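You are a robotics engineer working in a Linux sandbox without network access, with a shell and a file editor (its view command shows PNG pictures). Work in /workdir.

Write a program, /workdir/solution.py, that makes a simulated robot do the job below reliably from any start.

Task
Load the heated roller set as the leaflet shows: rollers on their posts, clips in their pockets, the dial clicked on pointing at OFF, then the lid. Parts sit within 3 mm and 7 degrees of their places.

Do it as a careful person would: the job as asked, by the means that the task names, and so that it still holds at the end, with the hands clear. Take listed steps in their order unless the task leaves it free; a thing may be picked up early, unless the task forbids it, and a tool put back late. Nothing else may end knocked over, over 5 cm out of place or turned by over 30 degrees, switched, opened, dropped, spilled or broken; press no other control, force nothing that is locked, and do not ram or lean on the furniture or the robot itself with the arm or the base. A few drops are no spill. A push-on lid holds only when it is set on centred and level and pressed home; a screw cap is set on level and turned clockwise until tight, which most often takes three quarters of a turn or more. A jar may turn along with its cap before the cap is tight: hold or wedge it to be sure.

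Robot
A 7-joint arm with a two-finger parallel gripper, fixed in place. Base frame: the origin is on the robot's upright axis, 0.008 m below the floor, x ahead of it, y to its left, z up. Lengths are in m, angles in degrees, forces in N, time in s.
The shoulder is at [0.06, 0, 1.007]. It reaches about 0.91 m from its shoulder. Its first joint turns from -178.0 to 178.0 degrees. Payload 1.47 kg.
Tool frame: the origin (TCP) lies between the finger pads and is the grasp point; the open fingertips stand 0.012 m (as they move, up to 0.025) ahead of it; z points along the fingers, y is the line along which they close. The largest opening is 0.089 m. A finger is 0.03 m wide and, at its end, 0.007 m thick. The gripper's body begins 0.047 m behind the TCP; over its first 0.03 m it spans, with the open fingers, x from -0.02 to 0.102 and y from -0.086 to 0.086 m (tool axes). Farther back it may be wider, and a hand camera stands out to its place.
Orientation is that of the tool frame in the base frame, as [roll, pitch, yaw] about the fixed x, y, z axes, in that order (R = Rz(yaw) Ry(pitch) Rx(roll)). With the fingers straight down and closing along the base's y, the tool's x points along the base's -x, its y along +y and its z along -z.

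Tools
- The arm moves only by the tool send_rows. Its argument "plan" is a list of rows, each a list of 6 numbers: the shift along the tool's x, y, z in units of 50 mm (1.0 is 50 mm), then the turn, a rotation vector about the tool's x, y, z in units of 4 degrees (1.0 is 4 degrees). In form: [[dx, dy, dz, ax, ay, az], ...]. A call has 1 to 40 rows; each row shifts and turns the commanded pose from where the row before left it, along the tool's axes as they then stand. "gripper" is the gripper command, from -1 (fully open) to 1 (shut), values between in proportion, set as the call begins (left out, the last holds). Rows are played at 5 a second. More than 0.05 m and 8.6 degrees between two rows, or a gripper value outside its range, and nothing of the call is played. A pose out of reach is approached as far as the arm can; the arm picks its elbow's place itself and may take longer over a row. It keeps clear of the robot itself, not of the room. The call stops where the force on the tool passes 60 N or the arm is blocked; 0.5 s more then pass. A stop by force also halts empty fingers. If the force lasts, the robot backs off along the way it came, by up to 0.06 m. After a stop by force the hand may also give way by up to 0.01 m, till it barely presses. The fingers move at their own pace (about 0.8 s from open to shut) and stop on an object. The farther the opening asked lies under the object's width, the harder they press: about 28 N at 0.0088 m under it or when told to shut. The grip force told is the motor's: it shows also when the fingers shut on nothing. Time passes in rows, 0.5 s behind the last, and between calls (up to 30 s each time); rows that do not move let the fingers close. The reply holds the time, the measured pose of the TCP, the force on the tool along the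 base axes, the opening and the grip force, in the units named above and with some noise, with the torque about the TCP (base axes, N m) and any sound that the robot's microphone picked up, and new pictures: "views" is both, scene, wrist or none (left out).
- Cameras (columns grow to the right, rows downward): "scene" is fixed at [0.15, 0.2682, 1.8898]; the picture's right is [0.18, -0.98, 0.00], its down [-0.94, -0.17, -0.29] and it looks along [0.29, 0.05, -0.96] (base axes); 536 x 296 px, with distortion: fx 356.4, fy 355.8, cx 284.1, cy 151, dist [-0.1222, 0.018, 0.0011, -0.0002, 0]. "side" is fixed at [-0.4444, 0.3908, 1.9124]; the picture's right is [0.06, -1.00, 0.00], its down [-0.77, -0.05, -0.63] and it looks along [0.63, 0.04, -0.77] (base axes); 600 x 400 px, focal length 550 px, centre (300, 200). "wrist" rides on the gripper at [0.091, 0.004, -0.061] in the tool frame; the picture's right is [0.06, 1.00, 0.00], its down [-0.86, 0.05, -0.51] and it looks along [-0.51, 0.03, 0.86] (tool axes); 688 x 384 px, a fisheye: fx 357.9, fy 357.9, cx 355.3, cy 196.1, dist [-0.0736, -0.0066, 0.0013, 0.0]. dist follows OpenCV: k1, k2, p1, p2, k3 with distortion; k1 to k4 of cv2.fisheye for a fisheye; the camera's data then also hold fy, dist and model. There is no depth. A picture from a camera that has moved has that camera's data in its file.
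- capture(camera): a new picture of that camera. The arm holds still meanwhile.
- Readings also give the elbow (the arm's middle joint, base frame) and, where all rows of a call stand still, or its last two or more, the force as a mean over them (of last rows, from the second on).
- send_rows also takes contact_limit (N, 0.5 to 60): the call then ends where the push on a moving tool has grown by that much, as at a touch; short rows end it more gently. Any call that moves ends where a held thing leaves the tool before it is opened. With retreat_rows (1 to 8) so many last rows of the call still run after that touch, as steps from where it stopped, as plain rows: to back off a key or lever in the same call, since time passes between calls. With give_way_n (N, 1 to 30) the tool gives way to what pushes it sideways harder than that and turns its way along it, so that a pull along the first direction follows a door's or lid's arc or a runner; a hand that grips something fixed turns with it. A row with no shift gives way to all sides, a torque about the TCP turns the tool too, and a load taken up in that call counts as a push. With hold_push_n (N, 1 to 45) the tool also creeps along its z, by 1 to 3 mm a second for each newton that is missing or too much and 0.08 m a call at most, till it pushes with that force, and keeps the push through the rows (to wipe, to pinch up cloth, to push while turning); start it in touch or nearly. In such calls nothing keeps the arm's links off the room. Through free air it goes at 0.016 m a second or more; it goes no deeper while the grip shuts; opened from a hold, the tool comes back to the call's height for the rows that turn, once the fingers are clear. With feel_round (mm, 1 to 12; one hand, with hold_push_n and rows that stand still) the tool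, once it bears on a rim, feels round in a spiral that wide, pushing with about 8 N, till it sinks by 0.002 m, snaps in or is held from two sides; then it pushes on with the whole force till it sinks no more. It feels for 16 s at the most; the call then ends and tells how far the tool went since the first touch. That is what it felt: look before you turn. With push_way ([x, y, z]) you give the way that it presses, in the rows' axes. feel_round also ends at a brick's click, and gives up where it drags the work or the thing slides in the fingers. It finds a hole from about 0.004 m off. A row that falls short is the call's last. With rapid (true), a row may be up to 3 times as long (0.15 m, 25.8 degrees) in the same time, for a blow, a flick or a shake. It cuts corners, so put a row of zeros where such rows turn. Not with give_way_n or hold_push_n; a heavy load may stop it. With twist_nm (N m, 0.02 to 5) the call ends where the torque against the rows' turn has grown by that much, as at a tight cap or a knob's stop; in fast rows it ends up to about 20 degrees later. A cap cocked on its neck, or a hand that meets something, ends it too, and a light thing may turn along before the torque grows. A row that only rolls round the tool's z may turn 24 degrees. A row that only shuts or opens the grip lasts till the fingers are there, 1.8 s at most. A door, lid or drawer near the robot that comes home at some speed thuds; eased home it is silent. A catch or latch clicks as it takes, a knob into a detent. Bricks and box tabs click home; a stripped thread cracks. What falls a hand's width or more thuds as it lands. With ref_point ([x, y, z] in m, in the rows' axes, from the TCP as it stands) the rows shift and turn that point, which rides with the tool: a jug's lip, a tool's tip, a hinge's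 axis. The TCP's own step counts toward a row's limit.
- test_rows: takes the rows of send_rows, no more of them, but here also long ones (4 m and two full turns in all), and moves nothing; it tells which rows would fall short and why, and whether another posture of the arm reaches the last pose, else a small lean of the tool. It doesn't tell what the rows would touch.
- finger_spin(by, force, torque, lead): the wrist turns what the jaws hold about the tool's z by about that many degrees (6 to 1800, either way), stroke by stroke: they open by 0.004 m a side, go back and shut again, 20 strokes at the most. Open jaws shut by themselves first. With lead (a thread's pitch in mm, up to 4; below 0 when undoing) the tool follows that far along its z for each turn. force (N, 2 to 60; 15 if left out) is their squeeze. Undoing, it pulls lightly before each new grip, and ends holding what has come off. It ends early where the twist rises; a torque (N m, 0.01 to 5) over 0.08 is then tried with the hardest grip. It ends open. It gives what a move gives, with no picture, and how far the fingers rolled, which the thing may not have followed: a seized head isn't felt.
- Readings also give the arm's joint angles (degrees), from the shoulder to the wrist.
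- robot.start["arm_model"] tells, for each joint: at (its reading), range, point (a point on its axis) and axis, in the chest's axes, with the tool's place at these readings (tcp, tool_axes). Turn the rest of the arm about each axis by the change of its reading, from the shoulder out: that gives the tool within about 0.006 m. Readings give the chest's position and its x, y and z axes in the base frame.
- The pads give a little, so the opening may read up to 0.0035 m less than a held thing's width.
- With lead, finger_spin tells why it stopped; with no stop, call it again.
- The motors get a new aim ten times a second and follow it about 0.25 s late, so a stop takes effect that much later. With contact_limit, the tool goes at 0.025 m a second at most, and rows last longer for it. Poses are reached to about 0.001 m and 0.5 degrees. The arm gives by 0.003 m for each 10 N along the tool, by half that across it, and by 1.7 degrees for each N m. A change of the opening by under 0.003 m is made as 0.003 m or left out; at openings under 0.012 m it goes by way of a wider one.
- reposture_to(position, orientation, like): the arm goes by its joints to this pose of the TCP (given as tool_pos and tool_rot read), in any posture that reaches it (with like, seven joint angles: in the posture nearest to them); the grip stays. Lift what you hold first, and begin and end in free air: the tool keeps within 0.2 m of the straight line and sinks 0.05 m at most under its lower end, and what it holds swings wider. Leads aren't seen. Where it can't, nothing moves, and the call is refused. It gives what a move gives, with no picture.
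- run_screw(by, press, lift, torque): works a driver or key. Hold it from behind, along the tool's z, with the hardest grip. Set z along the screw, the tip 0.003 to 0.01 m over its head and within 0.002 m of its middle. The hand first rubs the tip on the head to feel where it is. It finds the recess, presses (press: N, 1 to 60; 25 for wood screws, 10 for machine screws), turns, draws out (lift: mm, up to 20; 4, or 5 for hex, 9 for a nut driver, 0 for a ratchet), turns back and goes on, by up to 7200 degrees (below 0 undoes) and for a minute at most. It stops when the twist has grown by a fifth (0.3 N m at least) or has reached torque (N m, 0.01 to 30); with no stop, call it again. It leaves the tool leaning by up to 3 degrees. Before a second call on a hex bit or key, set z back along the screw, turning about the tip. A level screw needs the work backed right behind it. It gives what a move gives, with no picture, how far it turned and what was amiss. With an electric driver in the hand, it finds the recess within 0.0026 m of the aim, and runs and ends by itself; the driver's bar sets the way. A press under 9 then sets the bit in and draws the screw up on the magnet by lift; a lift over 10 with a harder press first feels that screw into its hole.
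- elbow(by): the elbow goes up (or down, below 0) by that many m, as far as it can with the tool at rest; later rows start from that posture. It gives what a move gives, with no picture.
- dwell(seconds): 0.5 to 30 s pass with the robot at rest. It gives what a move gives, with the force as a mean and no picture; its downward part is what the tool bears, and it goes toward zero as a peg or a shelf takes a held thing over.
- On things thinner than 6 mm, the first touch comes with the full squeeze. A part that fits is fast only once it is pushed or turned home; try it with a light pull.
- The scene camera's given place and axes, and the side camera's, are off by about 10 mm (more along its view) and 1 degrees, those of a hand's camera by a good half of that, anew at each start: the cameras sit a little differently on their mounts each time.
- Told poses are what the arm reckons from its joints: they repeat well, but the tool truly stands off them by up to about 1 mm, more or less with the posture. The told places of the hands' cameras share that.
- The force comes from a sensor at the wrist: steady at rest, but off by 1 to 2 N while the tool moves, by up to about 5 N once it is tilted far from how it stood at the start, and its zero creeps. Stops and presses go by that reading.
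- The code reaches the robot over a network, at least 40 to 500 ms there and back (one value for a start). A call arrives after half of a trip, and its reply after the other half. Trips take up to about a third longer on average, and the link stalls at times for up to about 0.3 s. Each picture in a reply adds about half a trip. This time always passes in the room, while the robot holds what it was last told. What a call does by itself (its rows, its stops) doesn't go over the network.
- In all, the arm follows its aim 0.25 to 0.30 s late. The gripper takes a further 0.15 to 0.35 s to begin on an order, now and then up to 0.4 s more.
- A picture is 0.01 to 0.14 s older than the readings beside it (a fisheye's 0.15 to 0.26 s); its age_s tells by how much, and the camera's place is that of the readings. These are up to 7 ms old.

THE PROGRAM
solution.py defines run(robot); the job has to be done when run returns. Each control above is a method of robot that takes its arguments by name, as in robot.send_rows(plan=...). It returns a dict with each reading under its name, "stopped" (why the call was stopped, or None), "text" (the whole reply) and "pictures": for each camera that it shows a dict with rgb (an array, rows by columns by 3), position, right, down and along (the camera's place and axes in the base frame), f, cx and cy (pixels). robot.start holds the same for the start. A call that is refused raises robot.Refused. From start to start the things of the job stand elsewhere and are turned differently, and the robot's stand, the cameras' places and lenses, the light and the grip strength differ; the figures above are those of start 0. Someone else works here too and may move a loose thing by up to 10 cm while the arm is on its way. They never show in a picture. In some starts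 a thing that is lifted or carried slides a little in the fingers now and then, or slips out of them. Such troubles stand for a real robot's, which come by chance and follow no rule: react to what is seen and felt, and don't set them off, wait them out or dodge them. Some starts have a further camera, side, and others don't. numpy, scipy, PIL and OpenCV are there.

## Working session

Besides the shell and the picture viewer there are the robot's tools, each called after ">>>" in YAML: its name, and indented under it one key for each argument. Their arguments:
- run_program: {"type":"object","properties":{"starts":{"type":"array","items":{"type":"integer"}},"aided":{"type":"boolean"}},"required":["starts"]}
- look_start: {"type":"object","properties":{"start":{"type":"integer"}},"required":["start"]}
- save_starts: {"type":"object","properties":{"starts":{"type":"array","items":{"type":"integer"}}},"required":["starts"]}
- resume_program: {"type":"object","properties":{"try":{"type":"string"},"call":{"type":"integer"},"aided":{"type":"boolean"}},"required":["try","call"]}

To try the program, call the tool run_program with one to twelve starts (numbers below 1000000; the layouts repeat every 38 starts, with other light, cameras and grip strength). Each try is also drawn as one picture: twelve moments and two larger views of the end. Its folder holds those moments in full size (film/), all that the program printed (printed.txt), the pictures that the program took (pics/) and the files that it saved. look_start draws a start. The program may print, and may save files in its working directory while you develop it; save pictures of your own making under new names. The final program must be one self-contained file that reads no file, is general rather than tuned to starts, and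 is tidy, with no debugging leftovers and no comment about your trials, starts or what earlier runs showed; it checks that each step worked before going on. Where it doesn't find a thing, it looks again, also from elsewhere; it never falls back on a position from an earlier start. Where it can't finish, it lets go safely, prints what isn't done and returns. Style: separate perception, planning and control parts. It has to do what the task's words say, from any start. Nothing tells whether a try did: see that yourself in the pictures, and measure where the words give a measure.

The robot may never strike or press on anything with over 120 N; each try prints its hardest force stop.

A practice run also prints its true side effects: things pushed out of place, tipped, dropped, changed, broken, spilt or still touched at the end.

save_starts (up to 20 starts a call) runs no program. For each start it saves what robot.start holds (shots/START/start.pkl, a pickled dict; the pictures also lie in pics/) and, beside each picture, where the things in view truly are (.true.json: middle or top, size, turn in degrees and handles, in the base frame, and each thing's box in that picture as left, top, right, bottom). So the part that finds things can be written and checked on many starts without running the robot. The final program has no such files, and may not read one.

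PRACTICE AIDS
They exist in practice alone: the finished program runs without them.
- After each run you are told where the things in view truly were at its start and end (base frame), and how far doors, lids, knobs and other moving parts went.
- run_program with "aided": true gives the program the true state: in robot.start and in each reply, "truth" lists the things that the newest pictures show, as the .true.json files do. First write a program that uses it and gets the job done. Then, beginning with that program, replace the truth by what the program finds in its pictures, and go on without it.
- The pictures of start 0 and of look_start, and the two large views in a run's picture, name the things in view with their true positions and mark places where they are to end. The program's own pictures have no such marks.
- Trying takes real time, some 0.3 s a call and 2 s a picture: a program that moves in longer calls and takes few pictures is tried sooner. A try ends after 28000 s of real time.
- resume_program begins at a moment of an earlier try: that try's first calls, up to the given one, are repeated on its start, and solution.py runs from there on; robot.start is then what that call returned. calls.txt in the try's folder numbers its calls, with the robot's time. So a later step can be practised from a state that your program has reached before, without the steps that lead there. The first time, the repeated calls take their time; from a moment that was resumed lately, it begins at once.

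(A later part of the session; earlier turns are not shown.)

```bash
cd /workdir && cat src/25_world.py
```

```text
@dataclass(eq=False)
class Part:
    """`seen_from`: the camera's distance when the pose was measured (0: seen from all sides)."""
    kind: Kind
    pose: np.ndarray
    seen_from: float = 1.0
    seat: int = None

    @property
    def middle(self):
        return apply(self.pose, self.kind.middle)

    @property
    def upright(self):
        return self.pose[2, 2] > 0.97

    @property
    def bodies(self):
        return [apply(self.pose, corners) for corners in self.kind.hull]

    def distance(self, point):
        return self.kind.bulk.at(self.pose).distance(point[None])[0]


def is_sure(kind, fit):
    return fit.support > {"clip": 0.5, "dial": 0.55, "lid": 0.55}.get(kind.name, 0.65)


def best_fit(fits):
    return max(fits, key=lambda fit: fit.support)


def long_way(places):
    """The heading along which some places spread most."""
    return heading(np.linalg.eigh(np.cov(places[:, :2].T))[1][:, 1])


def inside_by(outline, point):
    return cv2.pointPolygonTest(outline[:, :2].astype(np.float32), tuple(map(float, point[:2])), True)


def fit_pointer(view, kind, place, blockers):
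    """Turns the dial's pose about its axis to where the red pointer shows."""
    yaws, along = np.arange(0, 360, 5), np.linspace(0.3, 0.85, 8) * kind.girth
    spokes = np.array([np.outer(along, toward(yaw)) for yaw in yaws]) + kind.height * Z
    redness = pick(view.redness, view.project(apply(place, spokes))).mean(axis=1)
    place = place @ pose(turn(Z, yaws[gaussian_filter1d(redness, 1, mode="wrap").argmax()]))
    fit = fit_shape([view], kind.shape, place, Freedom.of(place, x=1, y=1, yaw=10), blockers)
    fit.support *= 0.5 + 0.5 * ramp(redness.max() - np.median(redness), 0.03, 0.08)
    return fit


def fit_tilt(views, kind, place, blockers):
    """Refines the lid's pose, first sideways and then in height and tilt."""
    fit = Fit(place)
    for ranges in (dict(x=6, y=6), dict(x=1.5, y=1.5, z=4, roll=2, pitch=1.2, yaw=0.8)):
        fit = fit_shape(views, kind.shape, fit.pose, Freedom.of(fit.pose, **ranges), blockers, 0.3)
    return fit


def right_way_up(views, kind, place, blockers):
    """A round part's pose, turned over if the views show its dark hole where its red mark should be."""
    total = 0.0
    for view, end in itertools.product(views, (1, -1)):
        rings = apply(place, [disc(share * kind.girth, kind.height * (end > 0)) for share in (0.1, 0.78)])
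        facing_share = end * unit(view.eye - rings[0, 0]) @ place[:3, 2]
        if facing_share > 0.2 and view.shows(np.vstack(rings), blockers).mean() > 0.8:
            light, red = (np.median(pick(image, view.project(rings)), axis=1)
                          for image in (view.rgb[..., 0] + 1, view.redness))
            likeness = min(light[0] / light[1], 1.0) + np.clip(red[0] - red[1], 0, 0.3)
            total += end * (facing_share - 0.2) * (likeness - 0.78)
    return kind.flipped(place) if total < 0 else place


class Sighting:
    """Finds the parts that stand on the table in one picture."""

    def __init__(self, view, kit, table, worktop, known):
        """`known`: the corners of convex bodies that are in the picture and are no loose parts."""
        self.view, self.kit, self.table, self.worktop = view, kit, table, worktop
        self.blockers = Solids.around(known)
        self.hidden = view.silhouette(known + view.finger_pieces, grow=3)
        self.hidden |= ~view.frames(np.stack(np.meshgrid(*map(np.arange, view.size)), axis=-1))
        self.unexplained = view.silhouette([worktop], grow=-2) & ~self.hidden

    def explain(self, part):
        self.unexplained &= ~self.view.silhouette(part.bodies, grow=3)
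        if part.kind.name != "lid":
            self.blockers = Solids.joined([self.blockers, part.kind.bulk.at(part.pose)])

    def share_shown(self, kind, place):
        """How much of a part is in sight; of the lid, its handle and half of it are as good as all."""
        whole, core = (self.view.shows(apply(place, points[::len(points) // 40 + 1]), self.blockers).mean()
                       for points in (kind.skin, kind.core))
        return min(2 * whole, 1.5 * core) if kind.name == "lid" else whole

    def filling(self, kind, place):
        """Which share of what is in sight of a part has its colour."""
        view, points = self.view, apply(place, kind.core)
        pixels = view.project(points[view.shows(points, self.blockers)])
        match = np.maximum(*(pick(view.maps[name], pixels) for name in (PAINTS[kind.paint][0], "red")))
        return match.sum() / max(len(match), 3)

    def fit(self, kind, guess, spread=8.0, swivel=18.0):
        """Fits a resting part near a guess. The support tells how sure the finding is."""
        view, round_on_end = self.view, kind.is_round and abs(guess[2, 2]) > 0.9
        freedom = Freedom.of(pose(position=apply(guess, kind.middle)), x=spread, y=spread,
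                             yaw=0 if round_on_end else swivel)
        fit = fit_shape([view], kind.shape, guess, freedom, self.blockers)
        if fit.support < 0.3 or self.share_shown(kind, fit.pose) < 0.5:
            return Fit(guess)
        if kind.name == "dial" and guess[2, 2] > 0.9:
            fit = fit_pointer(view, kind, fit.pose, self.blockers)
        elif kind.is_round and length(guess[:3, 3] - view.eye) < 0.25:
            fit.pose = right_way_up([view], kind, fit.pose, self.blockers)
        fit.support *= ramp(self.filling(kind, fit.pose), 0.2, 0.65)
        fit.support *= ramp(inside_by(self.worktop, apply(fit.pose, kind.middle)), -0.004, 0)
        return fit

    def fit_patch(self, kind, pixels):
        """The best fit of an upright part to a patch of pixels."""
        places, fits = self.view.on_level(pixels, self.table + kind.height / 2), []
        for yaw in long_way(places) + np.arange(0, 1 if kind.is_round else 180, 30):
            fits.append(self.fit(kind, kind.resting(turn(Z, yaw), places.mean(axis=0), self.table), 12.0))
            covered = self.view.silhouette(kind.hull, fits[-1].pose, 1)
            fits[-1].support *= 0.7 + 0.3 * covered[pixels[:, 1], pixels[:, 0]].mean()
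        return best_fit(fits)

    def spot(self, pixels):
        return self.view.on_level(pixels.mean(axis=0), self.table + 0.02)

    def leftovers(self, name, least=250, most=9000):
        """Unexplained patches of a colour whose area on the table (in square mm) is in range."""
        for pixels in patches(opened((self.view.maps[name] > 0.5) & self.unexplained, 5), 40):
            area = len(pixels) / (self.view.pixels_per_metre(self.spot(pixels)) * MM) ** 2
            if length(self.spot(pixels) - self.view.eye) < 0.7 and least < area < most:
                yield pixels

    def lids(self):
        kind = self.kit.kinds["lid"]
        for pixels in self.leftovers("dark", 800):
            places = self.view.on_level(pixels, self.table + (HANDLE_TOP - 9) * self.kit.mm)
            guess = kind.resting(turn(Z, long_way(places)), places.mean(axis=0), self.table)
            yield kind, self.fit(kind, guess, 8.0, 8.0)

    def dotted_rollers(self):
        view = self.view
        dots = [p.mean(axis=0) for p in patches((view.maps["red"] > 0.45) & ~self.hidden, 3)]
        tops = [view.on_level(dot, self.table + ROLLER_HEIGHT * self.kit.mm) for dot in dots]
        for top in sorted(tops, key=lambda top: length(top - view.eye)):
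            around = view.project(top + disc(0.008, 0, sides=8))
            for kind in (self.kit.kinds[name] for name in ROLLER_RADII):
                if (pick(view.maps[kind.paint], around).mean() > 0.5
                        and self.blockers.distance(top[None] - 0.01 * Z)[0] > 0.004):
                    yield kind, self.fit(kind, kind.resting(np.eye(3), top, self.table), 5.0)

    def patch_parts(self, name, kinds):
        for pixels in self.leftovers(name):
            yield max(((kind, self.fit_patch(kind, pixels)) for kind in kinds),
                      key=lambda pair: pair[1].support)

    def new_parts(self, wanted, mirages):
        """Upright parts of the wanted kinds that nothing explains yet."""
        kinds = [self.kit.kinds[name] for name in ORDER if name in wanted]
        pale = [kind for kind in kinds if kind.name in ("clip", "dial")]
        sources = [self.dotted_rollers()] + [self.lids()] * ("lid" in wanted)
        sources += [self.patch_parts(k.paint, [k]) for k in kinds if k.name in ROLLER_RADII]
        sources += [self.patch_parts("neutral", pale) for _ in range(2 * bool(pale))]
        for kind, fit in itertools.chain(*sources):
            part = Part(kind, fit.pose, length(fit.pose[:3, 3] - self.view.eye))
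            if any(m.kind is kind and length(m.middle - part.middle) < 0.03 for m in mirages):
                fit.support -= 0.25
            if is_sure(kind, fit) and self.blockers.distance(part.middle[None])[0] > 0.006:
                trace("new", kind.name, part.middle, fit.support)
                self.explain(part)
                yield part


class Inspection:
    """Finds a part that lies any way up, from close views of one place from several sides."""

    CELL = 0.004

    def __init__(self, world, views, middle, half):
        bodies = world.fixed_bodies() + [body for part in world.loose() for body in part.bodies]
        self.world, self.views, self.case, self.known = world, views, bodies[0], Solids.around(bodies)
        steps, heights = np.arange(-half, half, self.CELL), np.arange(0.002, 0.17, self.CELL)
        self.cells = (np.stack(np.meshgrid(steps, steps, heights, indexing="ij"), axis=-1)
                      + (*middle[:2], world.table))

    def votes(self, kind):
        """For each cell, how far the views show the kind's colour there (1) or not (below 0).
        Nothing is told by what shows beyond the table or against known things of that colour."""
        world, name, matches, framed = self.world, PAINTS[kind.paint][0], [], []
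        alike = [part.bodies[-1] for part in world.parts if PAINTS[part.kind.paint][0] == name]
        cells = self.cells.reshape(-1, 3)
        for view in self.views:
            telling = (view.silhouette([world.worktop, self.case], grow=-2)
                       & ~view.silhouette(alike + [world.leaflet] * (name == "neutral"), grow=2))
            colour = np.where(view.silhouette([self.case], grow=2) & (name == "neutral"),
                              view.maps["pale"], view.maps[name])
            colour = cv2.morphologyEx(colour * telling, cv2.MORPH_CLOSE, round_kernel(15))
            pixels = view.project(cells)
            framed.append(view.frames(pixels) & (pick(telling * 1.0, pixels) > 0.5))
            matches.append(pick(colour, pixels) * framed[-1])
        matches, framed = np.array(matches), np.array(framed)
        likely = ((matches > 0.5).sum(axis=0) > 1).reshape(self.cells.shape[:3])
        index = np.flatnonzero(binary_dilation(likely, iterations=3))
        votes = np.full(likely.size, -1.0)
        for some in np.array_split(index, len(index) // 3000 + 1) if len(index) else []:
            shown = framed[:, some] & [view.shows(cells[some], self.known) for view in self.views]
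            vote = (shown * (2.5 * matches[:, some] - 1.5)).sum(axis=0) / (shown.sum(axis=0) + 1)
            votes[some] = np.where(self.known.distance(cells[some]) > 0, np.maximum(vote, -1), -1)
        return votes.reshape(likely.shape)

    def clumps(self, votes, count=3):
        """Groups of cells where the votes are densest, the best first."""
        cells, density = self.cells.reshape(-1, 3), gaussian_filter(votes, 1.5).ravel()
        for _ in range(count):
            if density.max() < -0.2:
                return
            near = np.flatnonzero(length(cells - cells[density.argmax()]) < 0.05)
            yield cells[near[np.argsort(-density[near])[:250]]]
            density[near] = -1

    def guesses(self, kind, votes, spots, count=30):
        """The poses about some spots, each turned another way, that gather the most votes."""
        step, found = 15 if kind.is_round else 30, []
        for tilt in range(0, 181, step):
            on_end = tilt in (0, 180)
            for side, half in itertools.product(range(0, 1 if kind.is_round or on_end else 180, step),
                                                (0,) if on_end else (0, 180)):
                yaws = half + np.arange(0, 1 if kind.is_round and on_end else 180, 15)
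                rotations = np.array([turn(Z, yaw) @ turn(toward(side), tilt) for yaw in yaws])
                points = spots[:, None, None] + (kind.core - kind.middle) @ rotations.transpose(0, 2, 1)
                cells = np.moveaxis((points - self.cells[0, 0, 0]) / self.CELL, -1, 0)
                scores = map_coordinates(votes, cells, order=0, mode="grid-constant", cval=-1).mean(axis=2)
                i, j = np.unravel_index(scores.argmax(), scores.shape)
                found.append((scores.max() + 0.1 * (tilt % 90 == side % 90 == 0),
                              pose(rotations[j], spots[i] - rotations[j] @ kind.middle)))
        found.sort(key=lambda pair: -pair[0])
        return [place for score, place in found[:count] if score > 0]

    def settled(self, kind, fit):
        """The fit laid flat on the table, if it is nearly so."""
        rotation, middle = fit.pose[:3, :3], apply(fit.pose, kind.middle)
        up = max((rotation @ up for up in kind.rests_toward(rotation[2])), key=lambda up: up[2])
        place = kind.resting(swing(up, Z) @ rotation, middle, self.world.table)
        if angle_between(up, Z) > 10 or length(apply(place, kind.middle) - middle) > 0.005:
            return fit
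        freedom = Freedom.of(pose(position=middle), x=3, y=3, yaw=6)
        flat = fit_shape(self.views, kind.shape, place, freedom, self.known, 0.15)
        flat.support += 0.08
        return best_fit([fit, flat])

    def find(self, kind):
        fit, votes = Fit(np.eye(4)), self.votes(kind)
        guesses = (guess for spots in self.clumps(votes) for guess in self.guesses(kind, votes, spots))
        for number, guess in enumerate(guesses):
            if number > 10 and fit.support > 0.95 - 0.005 * number:
                break
            freedom = Freedom.of(guess @ pose(position=kind.middle), x=5, y=5, z=5, roll=15, pitch=15,
                                 yaw=0 if kind.is_round else 15)
            free = fit_shape(self.views, kind.shape, guess, freedom, self.known, 0.15)
            fit = best_fit([fit, self.settled(kind, free)])
        if kind.is_round and fit.support:
            fit.pose = right_way_up(self.views, kind, fit.pose, self.known)
        return fit


class World:
    """What the pictures so far tell about the table and the things on it."""

    def __init__(self):
        self.mount_error, self.table_hue = np.eye(4), None
        self.kit, self.table = Kit(0.975), ARM_FOOT
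        self.heater = self.leaflet = self.leaflet_skin = self.worktop = None
        self.parts, self.hints, self.mirages = [], [], []

    @property
    def seated(self):
        return [part for part in self.parts if part.seat is not None]

    @property
    def loaded(self):
        return [(part.kind.name, part.seat) for part in self.seated]

    @property
    def deck(self):
        return apply(self.heater, DECK * self.kit.mm * Z)

    def loose(self, name=None):
        return [p for p in self.parts if p.seat is None and name in (None, p.kind.name)]

    def strays(self):
        """The loose parts that have come to lie on top of other things."""
        return [part for part in self.loose() if np.vstack(part.bodies)[:, 2].min() > self.table + 0.03]

    def free_seats(self, name):
        return [n for n in range(len(self.kit.kinds[name].seats)) if (name, n) not in self.loaded]

    def missing(self):
        return [name for name in ORDER if len(self.loose(name)) < len(self.free_seats(name))]

    def forget(self, *parts):
        self.parts = [part for part in self.parts if part not in parts]

    def refute(self, *parts):
        """Forgets parts that are not as they seemed; one picture will hardly bring them back."""
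        self.forget(*parts)
        self.mirages += parts

    def view(self, picture, tool, gap):
        return View(picture, tool, gap, self.mount_error, self.table_hue)

    def fixed_bodies(self):
        bodies = [apply(self.heater, c) for c in self.kit.heater().corners] + [self.leaflet]
        return bodies + [body for part in self.seated for body in part.bodies]

    def obstacles(self, but=()):
        """Points on the surfaces of all things that stand on the table."""
        return np.vstack([apply(self.heater, self.kit.heater_skin), self.leaflet_skin]
                         + [apply(p.pose, p.kind.skin) for p in self.parts if p not in but])

    def screens(self, held=None, but=None):
        """The bodies of the parts that may hide something."""
        bodies = [part.bodies[-1] for part in self.parts + [held] if part not in (None, but)]
        return Solids.around(bodies + [self.leaflet])

    def measure(self, fits, views):
        """Takes the camera's mounting, the table's height and the set's size from the heater:
        first from the given fits, then from all views that show it."""
        for _ in range(2):
            fits = [fit for fit in fits if fit.support > 0.6]
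            if len(fits) < 4:
                raise Setback("the heater did not show well enough")
            start = pose(turn(Z, heading(fits[0].pose[:3, 0])), fits[0].pose[:3, 3])
            mount_error, heater, size, miss = calibrate(fits, start)
            if miss > 0.7 or not 0.8 < size < 1.2:
                raise Setback("the views of the heater do not agree")
            self.mount_error, self.heater, self.table = mount_error, heater, heater[2, 3]
            self.kit = Kit(self.kit.scale * size)
            for view in views:
                view.pose = view.told @ mount_error
            freedom = Freedom.of(heater, x=12, y=12, z=4, yaw=1.5)
            fits = (fit_shape([view], self.kit.heater(), heater, freedom) for view in views)

    def chart(self, views):
        """Finds the table's outline and the leaflet. Returns whether the leaflet was found."""
        self.worktop, self.leaflet = map_table(views, self.heater)
        if self.leaflet is not None:
            self.leaflet_skin = skin([self.leaflet], 0.01)
            self.leaflet_skin += 0.003 * unit(self.leaflet_skin - self.leaflet.mean(axis=0))
        return self.leaflet is not None

    def move_heater(self, fitted, anchor):
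        """Adopts a fitted heater pose, made level about a point of the heater."""
        rotation = turn(Z, heading(fitted[:3, 0]))
        heater = pose(rotation, (*(apply(fitted, anchor) - rotation @ anchor)[:2], self.table))
        for part in self.seated:
            part.pose = heater @ inverse(self.heater) @ part.pose
        self.heater = heater

    def follow_heater(self, view, anchor, held=None):
        """Measures the heater anew, most exactly at `anchor`. Returns the fitted pose or None."""
        shape, screens = self.kit.heater(self.loaded), self.screens(held)

        def refined(guess):
            for ranges in (dict(x=7, y=7, yaw=3), dict(x=1.5, y=1.5, z=2, roll=0.3, pitch=0.3, yaw=0.7)):
                freedom = Freedom.of(guess @ pose(position=anchor), **ranges)
                result = fit_shape([view], shape, guess, freedom, screens)
                guess = result.pose
            return result

        fit = refined(self.heater)
        if fit.support < 0.65:
            found = find_heater(view, self.kit, self.table, self.loaded, screens,
                                held.bodies[-1:] if held else (), self.heater)
            fit = best_fit([fit, refined(found.pose)])
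        trace("heater", view, fit, self.heater)
        if fit.support < 0.5:
            return None
        self.move_heater(fit.pose, anchor)
        return fit.pose

    def recheck(self, sighting):
        """Measures the known loose parts anew. Returns those that show, and those that should."""
        view, shown, doubtful = sighting.view, [], []
        for part in sorted(self.loose(), key=lambda p: length(p.middle - view.eye)):
            distance = length(part.middle - view.eye)
            if distance < 0.7 and sighting.share_shown(part.kind, part.pose) > 0.6:
                fit = sighting.fit(part.kind, part.pose)
                if part.seen_from == 1.0:
                    trace("pick", view, fit, part.pose)
                if not is_sure(part.kind, fit):
                    doubtful.append(part)
                    continue
                if distance < 1.2 * part.seen_from or length(fit.pose[:3, 3] - part.pose[:3, 3]) > 0.006:
                    part.pose, part.seen_from = fit.pose, distance
                shown.append(part)
            sighting.explain(part)
        self.forget(*(part for part in doubtful if length(part.middle - view.eye) < 0.55
                      and sighting.filling(part.kind, part.pose) < 0.3))
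        return shown, doubtful

    def sighting(self, view):
        return Sighting(view, self.kit, self.table, self.worktop, self.fixed_bodies())

    def notice(self, view):
        """Brings the loose parts up to date with a picture and returns those that it shows.
        Places where something has the colour of a missing part are added to the hints."""
        sighting = self.sighting(view)
        shown, doubtful = self.recheck(sighting)
        for new in sighting.new_parts(self.missing() + [p.kind.name for p in doubtful], self.mirages):
            rivals = [p for p in self.loose()
                      if p.distance(new.middle) < 0.008 or p.kind.name == new.kind.name == "lid"]
            if all(p in doubtful and (p.kind is new.kind or new.seen_from < p.seen_from) for p in rivals):
                self.forget(*rivals, *(p for p in self.loose() if new.distance(p.middle) < 0))
                self.parts.append(new)
                shown.append(new)
        for colour in {PAINTS[self.kit.kinds[name].paint][0] for name in self.missing()}:
            self.hints += [sighting.spot(pixels) for pixels in sighting.leftovers(colour, 200, 6000)]
        return shown

    def locate(self, views, middle, half):
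        """Takes stock within `half` of a point: finds the parts there, however they lie."""
        shown = [part for view in views for part in self.recheck(self.sighting(view))[0]]
        self.forget(*(part for part in self.loose() if part.kind.name != "lid" and shown.count(part) < 2
                      and length((part.middle - middle)[:2]) < half - 0.03))
        self.adopt_seated(views, middle, half)
        if self.missing() == ["lid"] and not self.loose():
            self.locate_lid(views)
        for _ in range(4):
            inspection = Inspection(self, views, middle, half)
            kinds = [self.kit.kinds[name] for name in self.missing() if name != "lid"]
            kind, fit = max(((kind, inspection.find(kind)) for kind in kinds),
                            key=lambda pair: pair[1].support, default=(None, Fit(None)))
            if kind:
                trace("locate", kind.name, apply(fit.pose, kind.middle), fit.pose[2, :3], fit.support)
            if not kind or fit.support < (0.75 if kind.is_round else 0.62):
                return
            self.parts.append(Part(kind, fit.pose, 0.0, self.seat_of(kind, fit.pose)))

    def locate_lid(self, views):
        """Finds the lid on the table, or where it lies on the heater, seated or not."""
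        kind = self.kit.kinds["lid"]
        guess = shifted(self.heater @ kind.seats[0], 0.006 * Z)
        for view in views:
            self.notice(view)
        views = [view for view in views if view.shows(apply(guess, kind.core)).mean() > 0.5]
        if self.missing() and len(views) > 1:
            freedom = Freedom.of(guess @ pose(position=kind.middle), x=18, y=18, z=8, roll=7, pitch=4, yaw=7)
            fit = fit_tilt(views, kind, fit_shape(views, kind.shape, guess, freedom).pose, self.screens())
            trace("locate", kind.name, apply(fit.pose, kind.middle), fit.pose[2, :3], fit.support)
            if is_sure(kind, fit):
                self.parts.append(Part(kind, fit.pose, 0.0, self.seat_of(kind, fit.pose)))

    def adopt_seated(self, views, middle, half):
        """Finds missing parts that sit in seats near a point which were thought to be free."""
        for kind in (self.kit.kinds[name] for name in self.missing() if name != "lid"):
            for seat in self.free_seats(kind.name):
                part = Part(kind, self.heater @ kind.seats[seat], seat=seat)
                if (length((part.middle - middle)[:2]) < half
                        and sum(self.fit_seated(view, part, part.pose) for view in views) > 1):
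                    self.parts.append(part)

    def confirm_seated(self, view, parts):
        """Those of some seated parts that a picture shows sitting well."""
        anchor = apply(inverse(self.heater), np.mean([part.middle for part in parts], axis=0))
        fitted = self.follow_heater(view, anchor)
        return [part for part in parts if fitted is not None
                and self.fit_seated(view, part, fitted @ inverse(self.heater) @ part.pose)]

    def seat_of(self, kind, place):
        """The number of the free seat that a part in this pose sits in, or None."""
        for seat in self.free_seats(kind.name):
            if sits_well(kind, inverse(self.heater @ kind.seats[seat]) @ place):
                return seat
        return None

    def fit_held(self, view, held):
        """Where the held part truly is between the fingers, or None if it does not show."""
        shape, screens = held.kind.shape, self.screens()
        frame, roll = view.tool @ pose(position=0.014 * Z), 4 * (held.kind.name == "clip")
        freedom = Freedom.of(frame, x=3, y=2, z=3, pitch=3, roll=roll)
        fit = fit_shape([view], shape, held.pose, freedom, screens, 0.5)
        trace("held", view, fit, held.pose)
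        if fit.support < 0.9:
            wide = Freedom.of(frame, x=8, z=8, pitch=20, roll=3 * roll)
            rough = [fit_shape([view], shape, shifted(held.pose, -drop * Z), wide, screens, 0.5)
                     for drop in (0, 0.007, 0.014)]
            slid = best_fit(fit_shape([view], shape, r.pose, freedom, screens, 0.5) for r in rough)
            trace("slid", view, slid, held.pose)
            fit = slid if slid.support > fit.support + 0.06 else fit
        if fit.support < 0.78:
            return None
        if held.kind.name == "dial" and held.upright:
            pointed = fit_pointer(view, held.kind, fit.pose, screens)
            trace("pointed", view, pointed, fit.pose)
            fit = pointed if is_sure(held.kind, pointed) else fit
        return fit.pose

    def fit_seated(self, view, part, place):
        """Whether a picture shows the part sitting well at its place on the heater."""
        kind = part.kind
        case = Solids(self.kit.heater().solids.planes[:2]).at(self.heater)
        screens = Solids.joined([self.screens(but=part), case])
        freedom = Freedom.of(place, x=7, y=7, yaw=0 if kind.is_round else 8)
        fit = fit_shape([view], kind.shape, place, freedom, screens, 0.3)
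        if kind.name == "dial":
            fit = fit_pointer(view, kind, fit.pose, screens)
        elif kind.name == "lid":
            fit = fit_tilt([view], kind, fit.pose, screens)
        trace("seated", view, fit, place)
        least = 0.6 if kind.name == "lid" else 0.7
        return fit.support > least and sits_well(kind, inverse(place) @ fit.pose)


def sits_well(kind, offset):
    """Whether a part whose pose in the frame of its seat is `offset` counts as seated."""
    spin = min(abs(wrap(heading(offset[:3, 0]) - spin)) for spin in kind.spins)
    shift = apply(offset, kind.middle) - kind.middle
    tilt = angle_between(offset[:3, 2], Z)
    return (length(shift[:2]) < 0.0028 and abs(shift[2]) < 0.004 and tilt < (0.6 if kind.name == "lid" else 6)
            and (spin < 5 or kind.name in ROLLER_RADII))
```

```bash
cd /workdir && cat src/30_reach.py src/35_plan.py
```

```text
# ======================================================================================
# Planning
# ======================================================================================

SHOULDER = np.array([0.06, 0.0, 1.007])
ARM_FOOT = SHOULDER[2] - 0.267
UPPER_ARM, FOREARM = 0.2977, 0.3512
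UPPER_BEND, FOREARM_BEND = 10.16, 12.75
WRIST_BACK, WRIST_ASIDE = 0.2468, 0.076
FULL_GAP = 0.089
FINGERS_DOWN = turn(X, 180)


def bearing(point):
    return heading(np.asarray(point)[:2] - SHOULDER[:2])


def radius(point):
    return length(np.asarray(point)[:2] - SHOULDER[:2])


def polar(angle, distance, height):
    return np.append((SHOULDER + toward(angle) * distance)[:2], height)


def hand_axes(yaw, lean=0.0):
    """Fingers down with the camera's side toward `yaw`, then leaned toward that side."""
    return turn(Z, yaw) @ FINGERS_DOWN @ turn(Y, lean)


def posture(tool):
    """Joint angles with the elbow straight up, and the distance from shoulder to wrist."""
    along, flange = tool[:3, 2], tool[:3, 3] - WRIST_BACK * tool[:3, 2] - SHOULDER
    forearm = toward(heading(flange))
    for _ in range(4):
        aside = unit(forearm - (forearm @ along) * along)
        wrist = flange - WRIST_ASIDE * aside
        span = length(wrist)
        rise = np.degrees(np.arcsin(wrist[2] / span))
        upper, lower = (
            np.degrees(np.arccos(np.clip((span ** 2 + a ** 2 - b ** 2) / (2 * span * a), -1, 1)))
            for a, b in ((UPPER_ARM, FOREARM), (FOREARM, UPPER_ARM)))
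        out = toward(heading(wrist))
        across = np.cross(Z, out)
        forearm = turn(across, lower + FOREARM_BEND - rise) @ out
    hinge = np.cross(aside, along)
    joints = (heading(wrist), 90 - rise - upper - UPPER_BEND, 0.0,
              upper + lower + UPPER_BEND + FOREARM_BEND,
              heading([across @ hinge, np.cross(across, hinge) @ forearm]),
              angle_between(forearm, along),
              heading([aside @ tool[:3, 0], -aside @ tool[:3, 1]]))
    return np.array(joints), span


def interpolate(start, end, pace):
    """Poses from start to end that go round the robot and never wind the wrist past its stop."""
    def split(p):
        lean = swing(-Z, p[:3, 2])
        spin = wrap(heading(lean.T @ p[:3, 0]) - bearing(p[:3, 3]))
        return np.array([bearing(p[:3, 3]), radius(p[:3, 3]), p[2, 3], spin,
                         *rotation_vector(lean)])

    def blend(share):
        c = a + (b - a) * share
        straight = start[:3, 3] + (end[:3, 3] - start[:3, 3]) * share
        return pose(turn(c[4:], 1.0) @ hand_axes(c[0] + c[3]),
                    polar(*c[:3]) if far else straight)

    a, b = split(start), split(end)
    far = length(end[:2, 3] - start[:2, 3]) > 0.1
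    if abs(b[3] - a[3]) > 345:
        b[3] = a[3] + wrap(b[3] - a[3])
    trial = [blend(share) for share in np.linspace(0, 1, 9)]
    steps = [inverse(p) @ q for p, q in zip(trial, trial[1:])]
    rows = 8 * max(max(length(s[:3, 3]) / pace, length(rotation_vector(s[:3, :3])) / 7.5)
                   for s in steps)
    return [blend(share) for share in np.linspace(0, 1, int(rows) + 2)[1:]]


SPAN_LIMIT = 0.638
CRUISE = 0.128  # above the table, clear of everything but the leaflet
LOOKOUT = ARM_FOOT + 0.38  # a height that is clear of the leaflet, too
LEANS = (0, 10, -10, 20, -20, 30, -30, 40, -40, 50, -50, 60)


@functools.cache
def hand_body(gap_mm, first=0):
    pieces = hand_pieces(gap_mm * MM)[first:]
    return Solids.around(pieces), np.vstack(pieces)


def strain(tool):
    """How awkward a pose is for the arm: 0 is easy, inf cannot be taken."""
    joints, span = posture(tool)
    if not 0.17 < span < SPAN_LIMIT or abs(joints[6]) > 150 or abs(joints[4]) > 100 or joints[5] < 10:
        return np.inf
    return (abs(joints[6]) / 200 + 1.5 * ramp(abs(joints[6]), 115, 150) + 2 * ramp(span, 0.62, 0.64)
            + ramp(-joints[5], -25, -10))


def within_reach(tool, span=SPAN_LIMIT + 0.003):
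    """The pose, drawn toward the robot as far as the arm's length demands."""
    for _ in range(3):
        excess = posture(tool)[1] - span
        if excess <= 0:
            break
        tool = shifted(tool, -toward(bearing(tool[:3, 3])) * excess * 1.05)
    return tool


def is_near(a, b, distance, angle):
    step = inverse(a) @ b
    return bool(length(step[:3, 3]) < distance and length(rotation_vector(step[:3, :3])) < angle)


def station(angle, distance):
    """A pose high over the table from which the camera looks down."""
    return pose(hand_axes(angle, np.interp(distance, (0.42, 0.62), (20, 30))),
                polar(angle, distance, LOOKOUT))


def station_over(point):
    return station(bearing(point), np.clip(radius(point) - 0.06, 0.36, 0.66))


def facing(camera, point, yaw, lean, distance):
    """The pose from which the camera (given in the tool frame) looks at a point."""
    axes = hand_axes(yaw, lean)
    return pose(axes, point - axes @ apply(camera, distance * Z))


def up_along_pads(line):
    """The steepest direction between finger pads that close along a line."""
    return unit(Z - line[2] * line)


@dataclass
class Hold:
    """A part in the fingers; `inside` is its pose in the tool frame."""
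    kind: Kind
    grip: Grip
    inside: np.ndarray
    play: float = 0.016
    seat_tries: int = 0

    @property
    def pick_gap(self):
        return min(FULL_GAP, self.grip.width + self.play)

    @property
    def release_gap(self):
        return min(FULL_GAP, self.grip.width + (0.004 if self.kind.name == "clip" else 0.007))

    def part(self, tool):
        return Part(self.kind, tool @ self.inside)

    def tool(self, place):
        return place @ inverse(self.inside)

    def standoff(self, place):
        """The pose over a part from which the fingers go down around it."""
        tool, top = self.tool(place), apply(place, self.kind.corners)[:, 2].max()
        tips = apply(tool, np.vstack(hand_pieces(self.pick_gap)[:2]))[:, 2].min()
        return shifted(tool, up_along_pads(tool[:3, 1]) * (top + 0.018 - tips))


@dataclass
class Goal:
    """Where a held part is to go: a seat (with the pose in the heater's frame) or the table."""
    place: np.ndarray
    seat: int = None
    cost: float = 0.0


class Planner:
    """Chooses grasps, places and ways that the arm can take and that keep clear of all else."""

    def __init__(self, world, kind=None, part=None):
        """Plans for moving a part of a kind. The fingers fit between seated clips."""
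        clips = [p for p in world.seated if p.kind is kind and kind.name == "clip"]
        self.world, self.points = world, world.obstacles(but=[part, *clips])

    def clearance(self, tool, gap, hold=None):
        """The least distance from the hand, and from what it holds, to other things."""
        body, corners = hand_body(round(gap / MM))
        if hold:
            body = Solids.joined([body, hold.kind.bulk.at(hold.inside)])
            corners = np.vstack([corners, apply(hold.inside, hold.kind.corners)])
        corners = apply(tool, corners)
        low, high = corners.min(axis=0) - 0.02, corners.max(axis=0) + 0.02
        near = self.points[((self.points > low) & (self.points < high)).all(axis=1)]
        return body.at(tool).distance(near).min(initial=0.02) if len(near) else 0.02

    @staticmethod
    def lowest(tool, gap, hold=None):
        corners = hand_body(round(gap / MM))[1]
        if hold:
            corners = np.vstack([corners, apply(hold.inside, hold.kind.corners)])
        return apply(tool, corners)[:, 2].min()

    def tightness(self, tool, gap, least, wanted):
        room = self.clearance(tool, gap)
        return np.inf if room < least else 4 * ramp(-room, -wanted, -least) ** 2

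    @staticmethod
    def closing_lines(part, grip):
        axis = part.pose[:3, 2]
        if grip.axis is None and abs(axis[2]) > 0.8:
            yaws = bearing(part.middle) + np.arange(0, 360, 15)
            return [unit(np.cross(axis, toward(yaw))) for yaw in yaws]
        line = unit(np.cross(Z, axis)) if grip.axis is None else part.pose[:3, :3] @ grip.axis
        return [line, -line] if abs(line[2]) < 0.72 else []

    def grasps(self, part, grip):
        """Ways to take a grip on a part as it lies, each with a cost for how unusual it is."""
        floor = part.pose[2, 3] + grip.floor if part.upright else self.world.table
        centre, palm = apply(part.pose, grip.height * Z), hand_body(round(grip.width / MM), 4)[0]
        for line, lean in itertools.product(self.closing_lines(part, grip), LEANS):
            down = -up_along_pads(line)
            axes = np.array([np.cross(line, down), line, down]).T @ turn(Y, lean)
            for aside in (0.0, 0.006, -0.006, 0.011, -0.011):
                tool = pose(axes, centre - axes @ (aside, 0, finger_reach(grip.width)))
                deepest = min(grip.depth, (floor + 0.002 - self.lowest(tool, grip.width)) / axes[2, 2])
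                for depth in [deepest] if part.upright or deepest < 0.005 else [deepest, 0.003]:
                    inside = inverse(tool @ pose(position=depth * Z)) @ part.pose
                    if depth > 0.002 and palm.distance(apply(inside, part.kind.corners)).min() > 0.002:
                        yield (abs(lean) / 15 + 150 * abs(aside) + 1 - depth / grip.depth + 3 * abs(line[2]),
                               Hold(part.kind, grip, inside))

    def pick_cost(self, part, hold, shunned):
        """Rates a grasp for reach and room; narrows the fingers' play where room is short."""
        tool = hold.tool(part.pose)
        cost = max(strain(tool), strain(shifted(tool, 0.06 * Z)))
        for hold.play, extra in ((0.016, 0.0), (0.007, 2.0)) if cost < np.inf else ():
            extra += self.tightness(tool, hold.pick_gap, 0.0015, 0.012)
            if extra < np.inf:
                return cost + extra + 5 * sum(is_near(tool, other, 0.015, 25) for other in shunned)
        return np.inf

    def picks(self, part, grips, shunned):
        """The grasps that the arm can take, with their costs, best first."""
        order = itertools.count()
        queue = [(cost + 0.2 * rank + 200 * grip.give, next(order), False, hold) for rank, grip in enumerate(grips)
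                 for cost, hold in self.grasps(part, grip)]
        heapq.heapify(queue)
        while queue and queue[0][0] < np.inf:
            cost, number, rated, hold = heapq.heappop(queue)
            if rated:
                yield cost, hold
            else:
                heapq.heappush(queue, (cost + self.pick_cost(part, hold, shunned), number, True, hold))

    def place_cost(self, hold, place, budget=np.inf):
        tool = hold.tool(place)
        cost = angle_between(tool[:3, 2], -Z) / 30
        if cost < budget:
            cost += max(strain(tool), strain(shifted(tool, (hold.kind.mouth + 0.02) * Z)))
        if cost >= budget:
            return np.inf
        return cost + self.tightness(shifted(tool, 0.004 * Z), hold.release_gap, 0.0, 0.004)

    def seat_for(self, hold, budget=np.inf):
        """The best free seat for a part held this way, or None. The camera must look down on it."""
        best, kind, up = None, hold.kind, hold.inside[:3, 2]
        if angle_between(up, turn(Y, -15) @ -Z) > 39:
            return None
        for seat, spin in itertools.product(self.world.free_seats(kind.name), kind.spins):
            place = kind.seats[seat] @ pose(turn(Z, spin))
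            cost = self.place_cost(hold, self.world.heater @ place, budget)
            if cost < budget:
                best, budget = Goal(place, seat, cost), cost
        return best

    def free_spots(self, kind, near):
        """Roomy places on the table within easy reach."""
        spots = []
        for angle, distance in itertools.product(np.arange(-70, 71, 3), np.arange(0.4, 0.69, 0.02)):
            spot = polar(bearing(self.world.deck) + angle, distance, self.world.table)
            edge = inside_by(self.world.worktop, spot)
            if edge > 0.05:
                room = min(length(self.points[::3, :2] - spot[:2]).min(), edge - 0.02) - kind.girth
                cost = length(spot - near) + 2 * max(0, distance - 0.6) - 12 * min(room, 0.07)
                spots.append((cost, spot))
        return [spot for _, spot in sorted(spots, key=lambda pair: pair[0])[:40:5]]

    def righting_cost(self, part):
        """How hard it is to reach a lying part from its top, as is needed to stand it up."""
        if abs(part.pose[2, 2]) > 0.9:
            return 0.0
        tools = [pose(hand_axes(heading(-lean * part.pose[:3, 2]), lean), part.middle + 0.02 * Z)
                 for lean in (-30, 60)]
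        return min(8.0, *(max(strain(tool), strain(shifted(tool, 0.06 * Z)))
                          + self.tightness(tool, 0.06, 0.005, 0.02) for tool in tools))

    def stopover_for(self, hold, spots, budget=np.inf):
        """The best way to set a held part down on the table, as nearly upright as can be.
        It may fall a few millimetres where the fingers reach below it."""
        best, kind, world = None, hold.kind, self.world
        for up in kind.rests_toward(-hold.inside[2]):
            rest = kind.resting(swing(up, Z), np.zeros(3), 0.0)
            fall = max(0.0, 0.0015 - self.lowest(hold.tool(rest), hold.grip.width))
            if fall > 0.005 or angle_between(hold.tool(rest)[:3, 2], -Z) > max(LEANS) + 6:
                continue
            for rank, spot in enumerate(spots):
                least = 20 * (1 - up[2]) + 500 * fall + rank / 2
                for spin in range(0, 360, 20) if least < budget else ():
                    place = pose(turn(Z, spin), spot + fall * Z) @ rest
                    cost = least + self.place_cost(hold, place, budget - least)
                    cost += self.righting_cost(Part(kind, place)) if cost < budget else 0
                    if (cost < budget and kind.bulk.at(place).distance(self.points).min() > 0.012
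                            and min(inside_by(world.worktop, c) for c in apply(place, kind.corners)) > 0):
                        best, budget = Goal(place, None, cost), cost
        return best

    def transfer(self, part, direct, shunned):
        """The cheapest (cost, hold) that takes a part to a seat, or else to a stopover."""
        kind, best, tried = part.kind, (np.inf, None), set()
        spots = [] if direct else self.free_spots(kind, part.middle)
        for cost, hold in self.picks(part, kind.grips[:1] if direct else kind.grips, shunned):
            if cost >= best[0] - 0.2 or direct and cost > 9:
                break
            form = hold.inside[:3, 2:] if kind.name in ROLLER_RADII else hold.inside
            form = (form.round(4) + 0.0).tobytes()
            if form not in tried:
                tried.add(form)
                budget = best[0] - cost
                goal = self.seat_for(hold, budget) if direct else self.stopover_for(hold, spots, budget)
                if goal:
                    hold.seat_tries = 2 * direct
                    best = cost + goal.cost, hold
        return best

    def raised(self, tool, height, gap, hold=None):
        return shifted(tool, Z * max(0.0, self.world.table + height - self.lowest(tool, gap, hold)))

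    def route(self, start, end, gap, hold=None):
        """Poses, one for each row, that rise from start and cross over all things to above end."""
        def drawn_in(tool, by):
            return shifted(tool, -np.clip(radius(tool[:3, 3]) - 0.33, 0, by) * toward(bearing(tool[:3, 3])))

        best = -np.inf, None
        for height, inward in ((CRUISE, 0), (CRUISE + 0.07, 0), (CRUISE, 0.1), (0.22, 0.12), (0.33, 0.1)):
            first, last = (self.raised(tool, height, gap, hold) for tool in (start, end))
            stops = [first, drawn_in(first, inward), drawn_in(last, inward), last]
            across = [within_reach(p) for a, b in zip(stops, stops[1:]) if not np.allclose(a, b)
                      for p in interpolate(a, b, 0.03 if hold else 0.04)]
            room = min([self.clearance(p, gap, hold) for p in across], default=0.02)
            if room > best[0]:
                over = self.raised(end, CRUISE - 0.014, gap, hold)
                up, down = ([within_reach(p) for p in interpolate(*ends, 0.02)]
                            for ends in ((start, first), (last, over)))
                best = room, up + up[-1:] + across + across[-1:] + down
            if room > 0.012:
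                break
        if best[0] < 0.002:
            raise Setback("no free way was found")
        return best[1]

    def vantages(self, camera, spot, count=4):
        """Poses from which the camera sees a spot from as different sides as it can."""
        options, leaflet = [], Solids.around([self.world.leaflet])
        for yaw, lean in itertools.product(range(-140, 141, 20), (0, 15, 30, 45)):
            tool = self.raised(facing(camera, spot, bearing(spot) + yaw, lean, 0.25), CRUISE, FULL_GAP)
            tool = within_reach(tool, SPAN_LIMIT - 0.005)
            eye = tool @ camera
            if (strain(tool) < np.inf and angle_between(spot - eye[:3, 3], eye[:3, 2]) < 18
                    and leaflet.entries(eye[:3, 3], spot[None]).min() > 0.8
                    and self.clearance(tool, FULL_GAP) > 0.015):
                options.append((tool, unit(spot - eye[:3, 3])))
        sights = np.array([sight for _, sight in options]).reshape(-1, 3)
        chosen, apart = set(), 2 - sights[:, 2]
        while len(chosen) < min(count, len(options)):
            chosen.add(apart.argmax())
            apart = np.minimum(apart, length(sights - sights[apart.argmax()]))
        return [options[number][0] for number in sorted(chosen)]

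    def press_pose(self, part):
        """The pose in which the tips of the shut fingers stand on a part."""
        top = apply(part.pose, (part.kind.height + finger_reach(0.0)) * Z)
        return min((pose(hand_axes(yaw), top) for yaw in range(0, 360, 15)),
                   key=lambda tool: strain(tool) + self.tightness(tool, 0.0, 0.0, 0.015))


def next_pick(world, name, shunned):
    """The part to take next and how to hold it. Parts that have fallen on top of other things
    come first, then those of the named kind: to a seat, or else to a stopover on the table. If
    none of them can be taken, a part that is in their way goes. `shunned` grasps have failed."""
    strays = world.strays()
    parts = sorted(strays or world.loose(name), key=lambda p: (not p.upright, -radius(p.middle)))
    gaps = {other: min(other.distance(part.middle) for part in parts)
            for other in world.parts if parts and other not in parts and (strays or other.seat is None)}
    in_the_way = sorted((other for other in gaps if gaps[other] < 0.05), key=gaps.get)
    for candidates, direct in (([p for p in parts if p.kind.name == name], True), (parts, False),
                               (in_the_way, False)):
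        best = np.inf, None, None
        for part in candidates:
            if best[0] > 4:
                cost, hold = Planner(world, part.kind, part).transfer(part, direct, shunned)
                best = min(best, (cost, part, hold), key=lambda option: option[0])
        if best[1]:
            trace("choose", best[1].kind.name, best[0], best[1].middle, direct)
            return best[1:]
    return None, None
```

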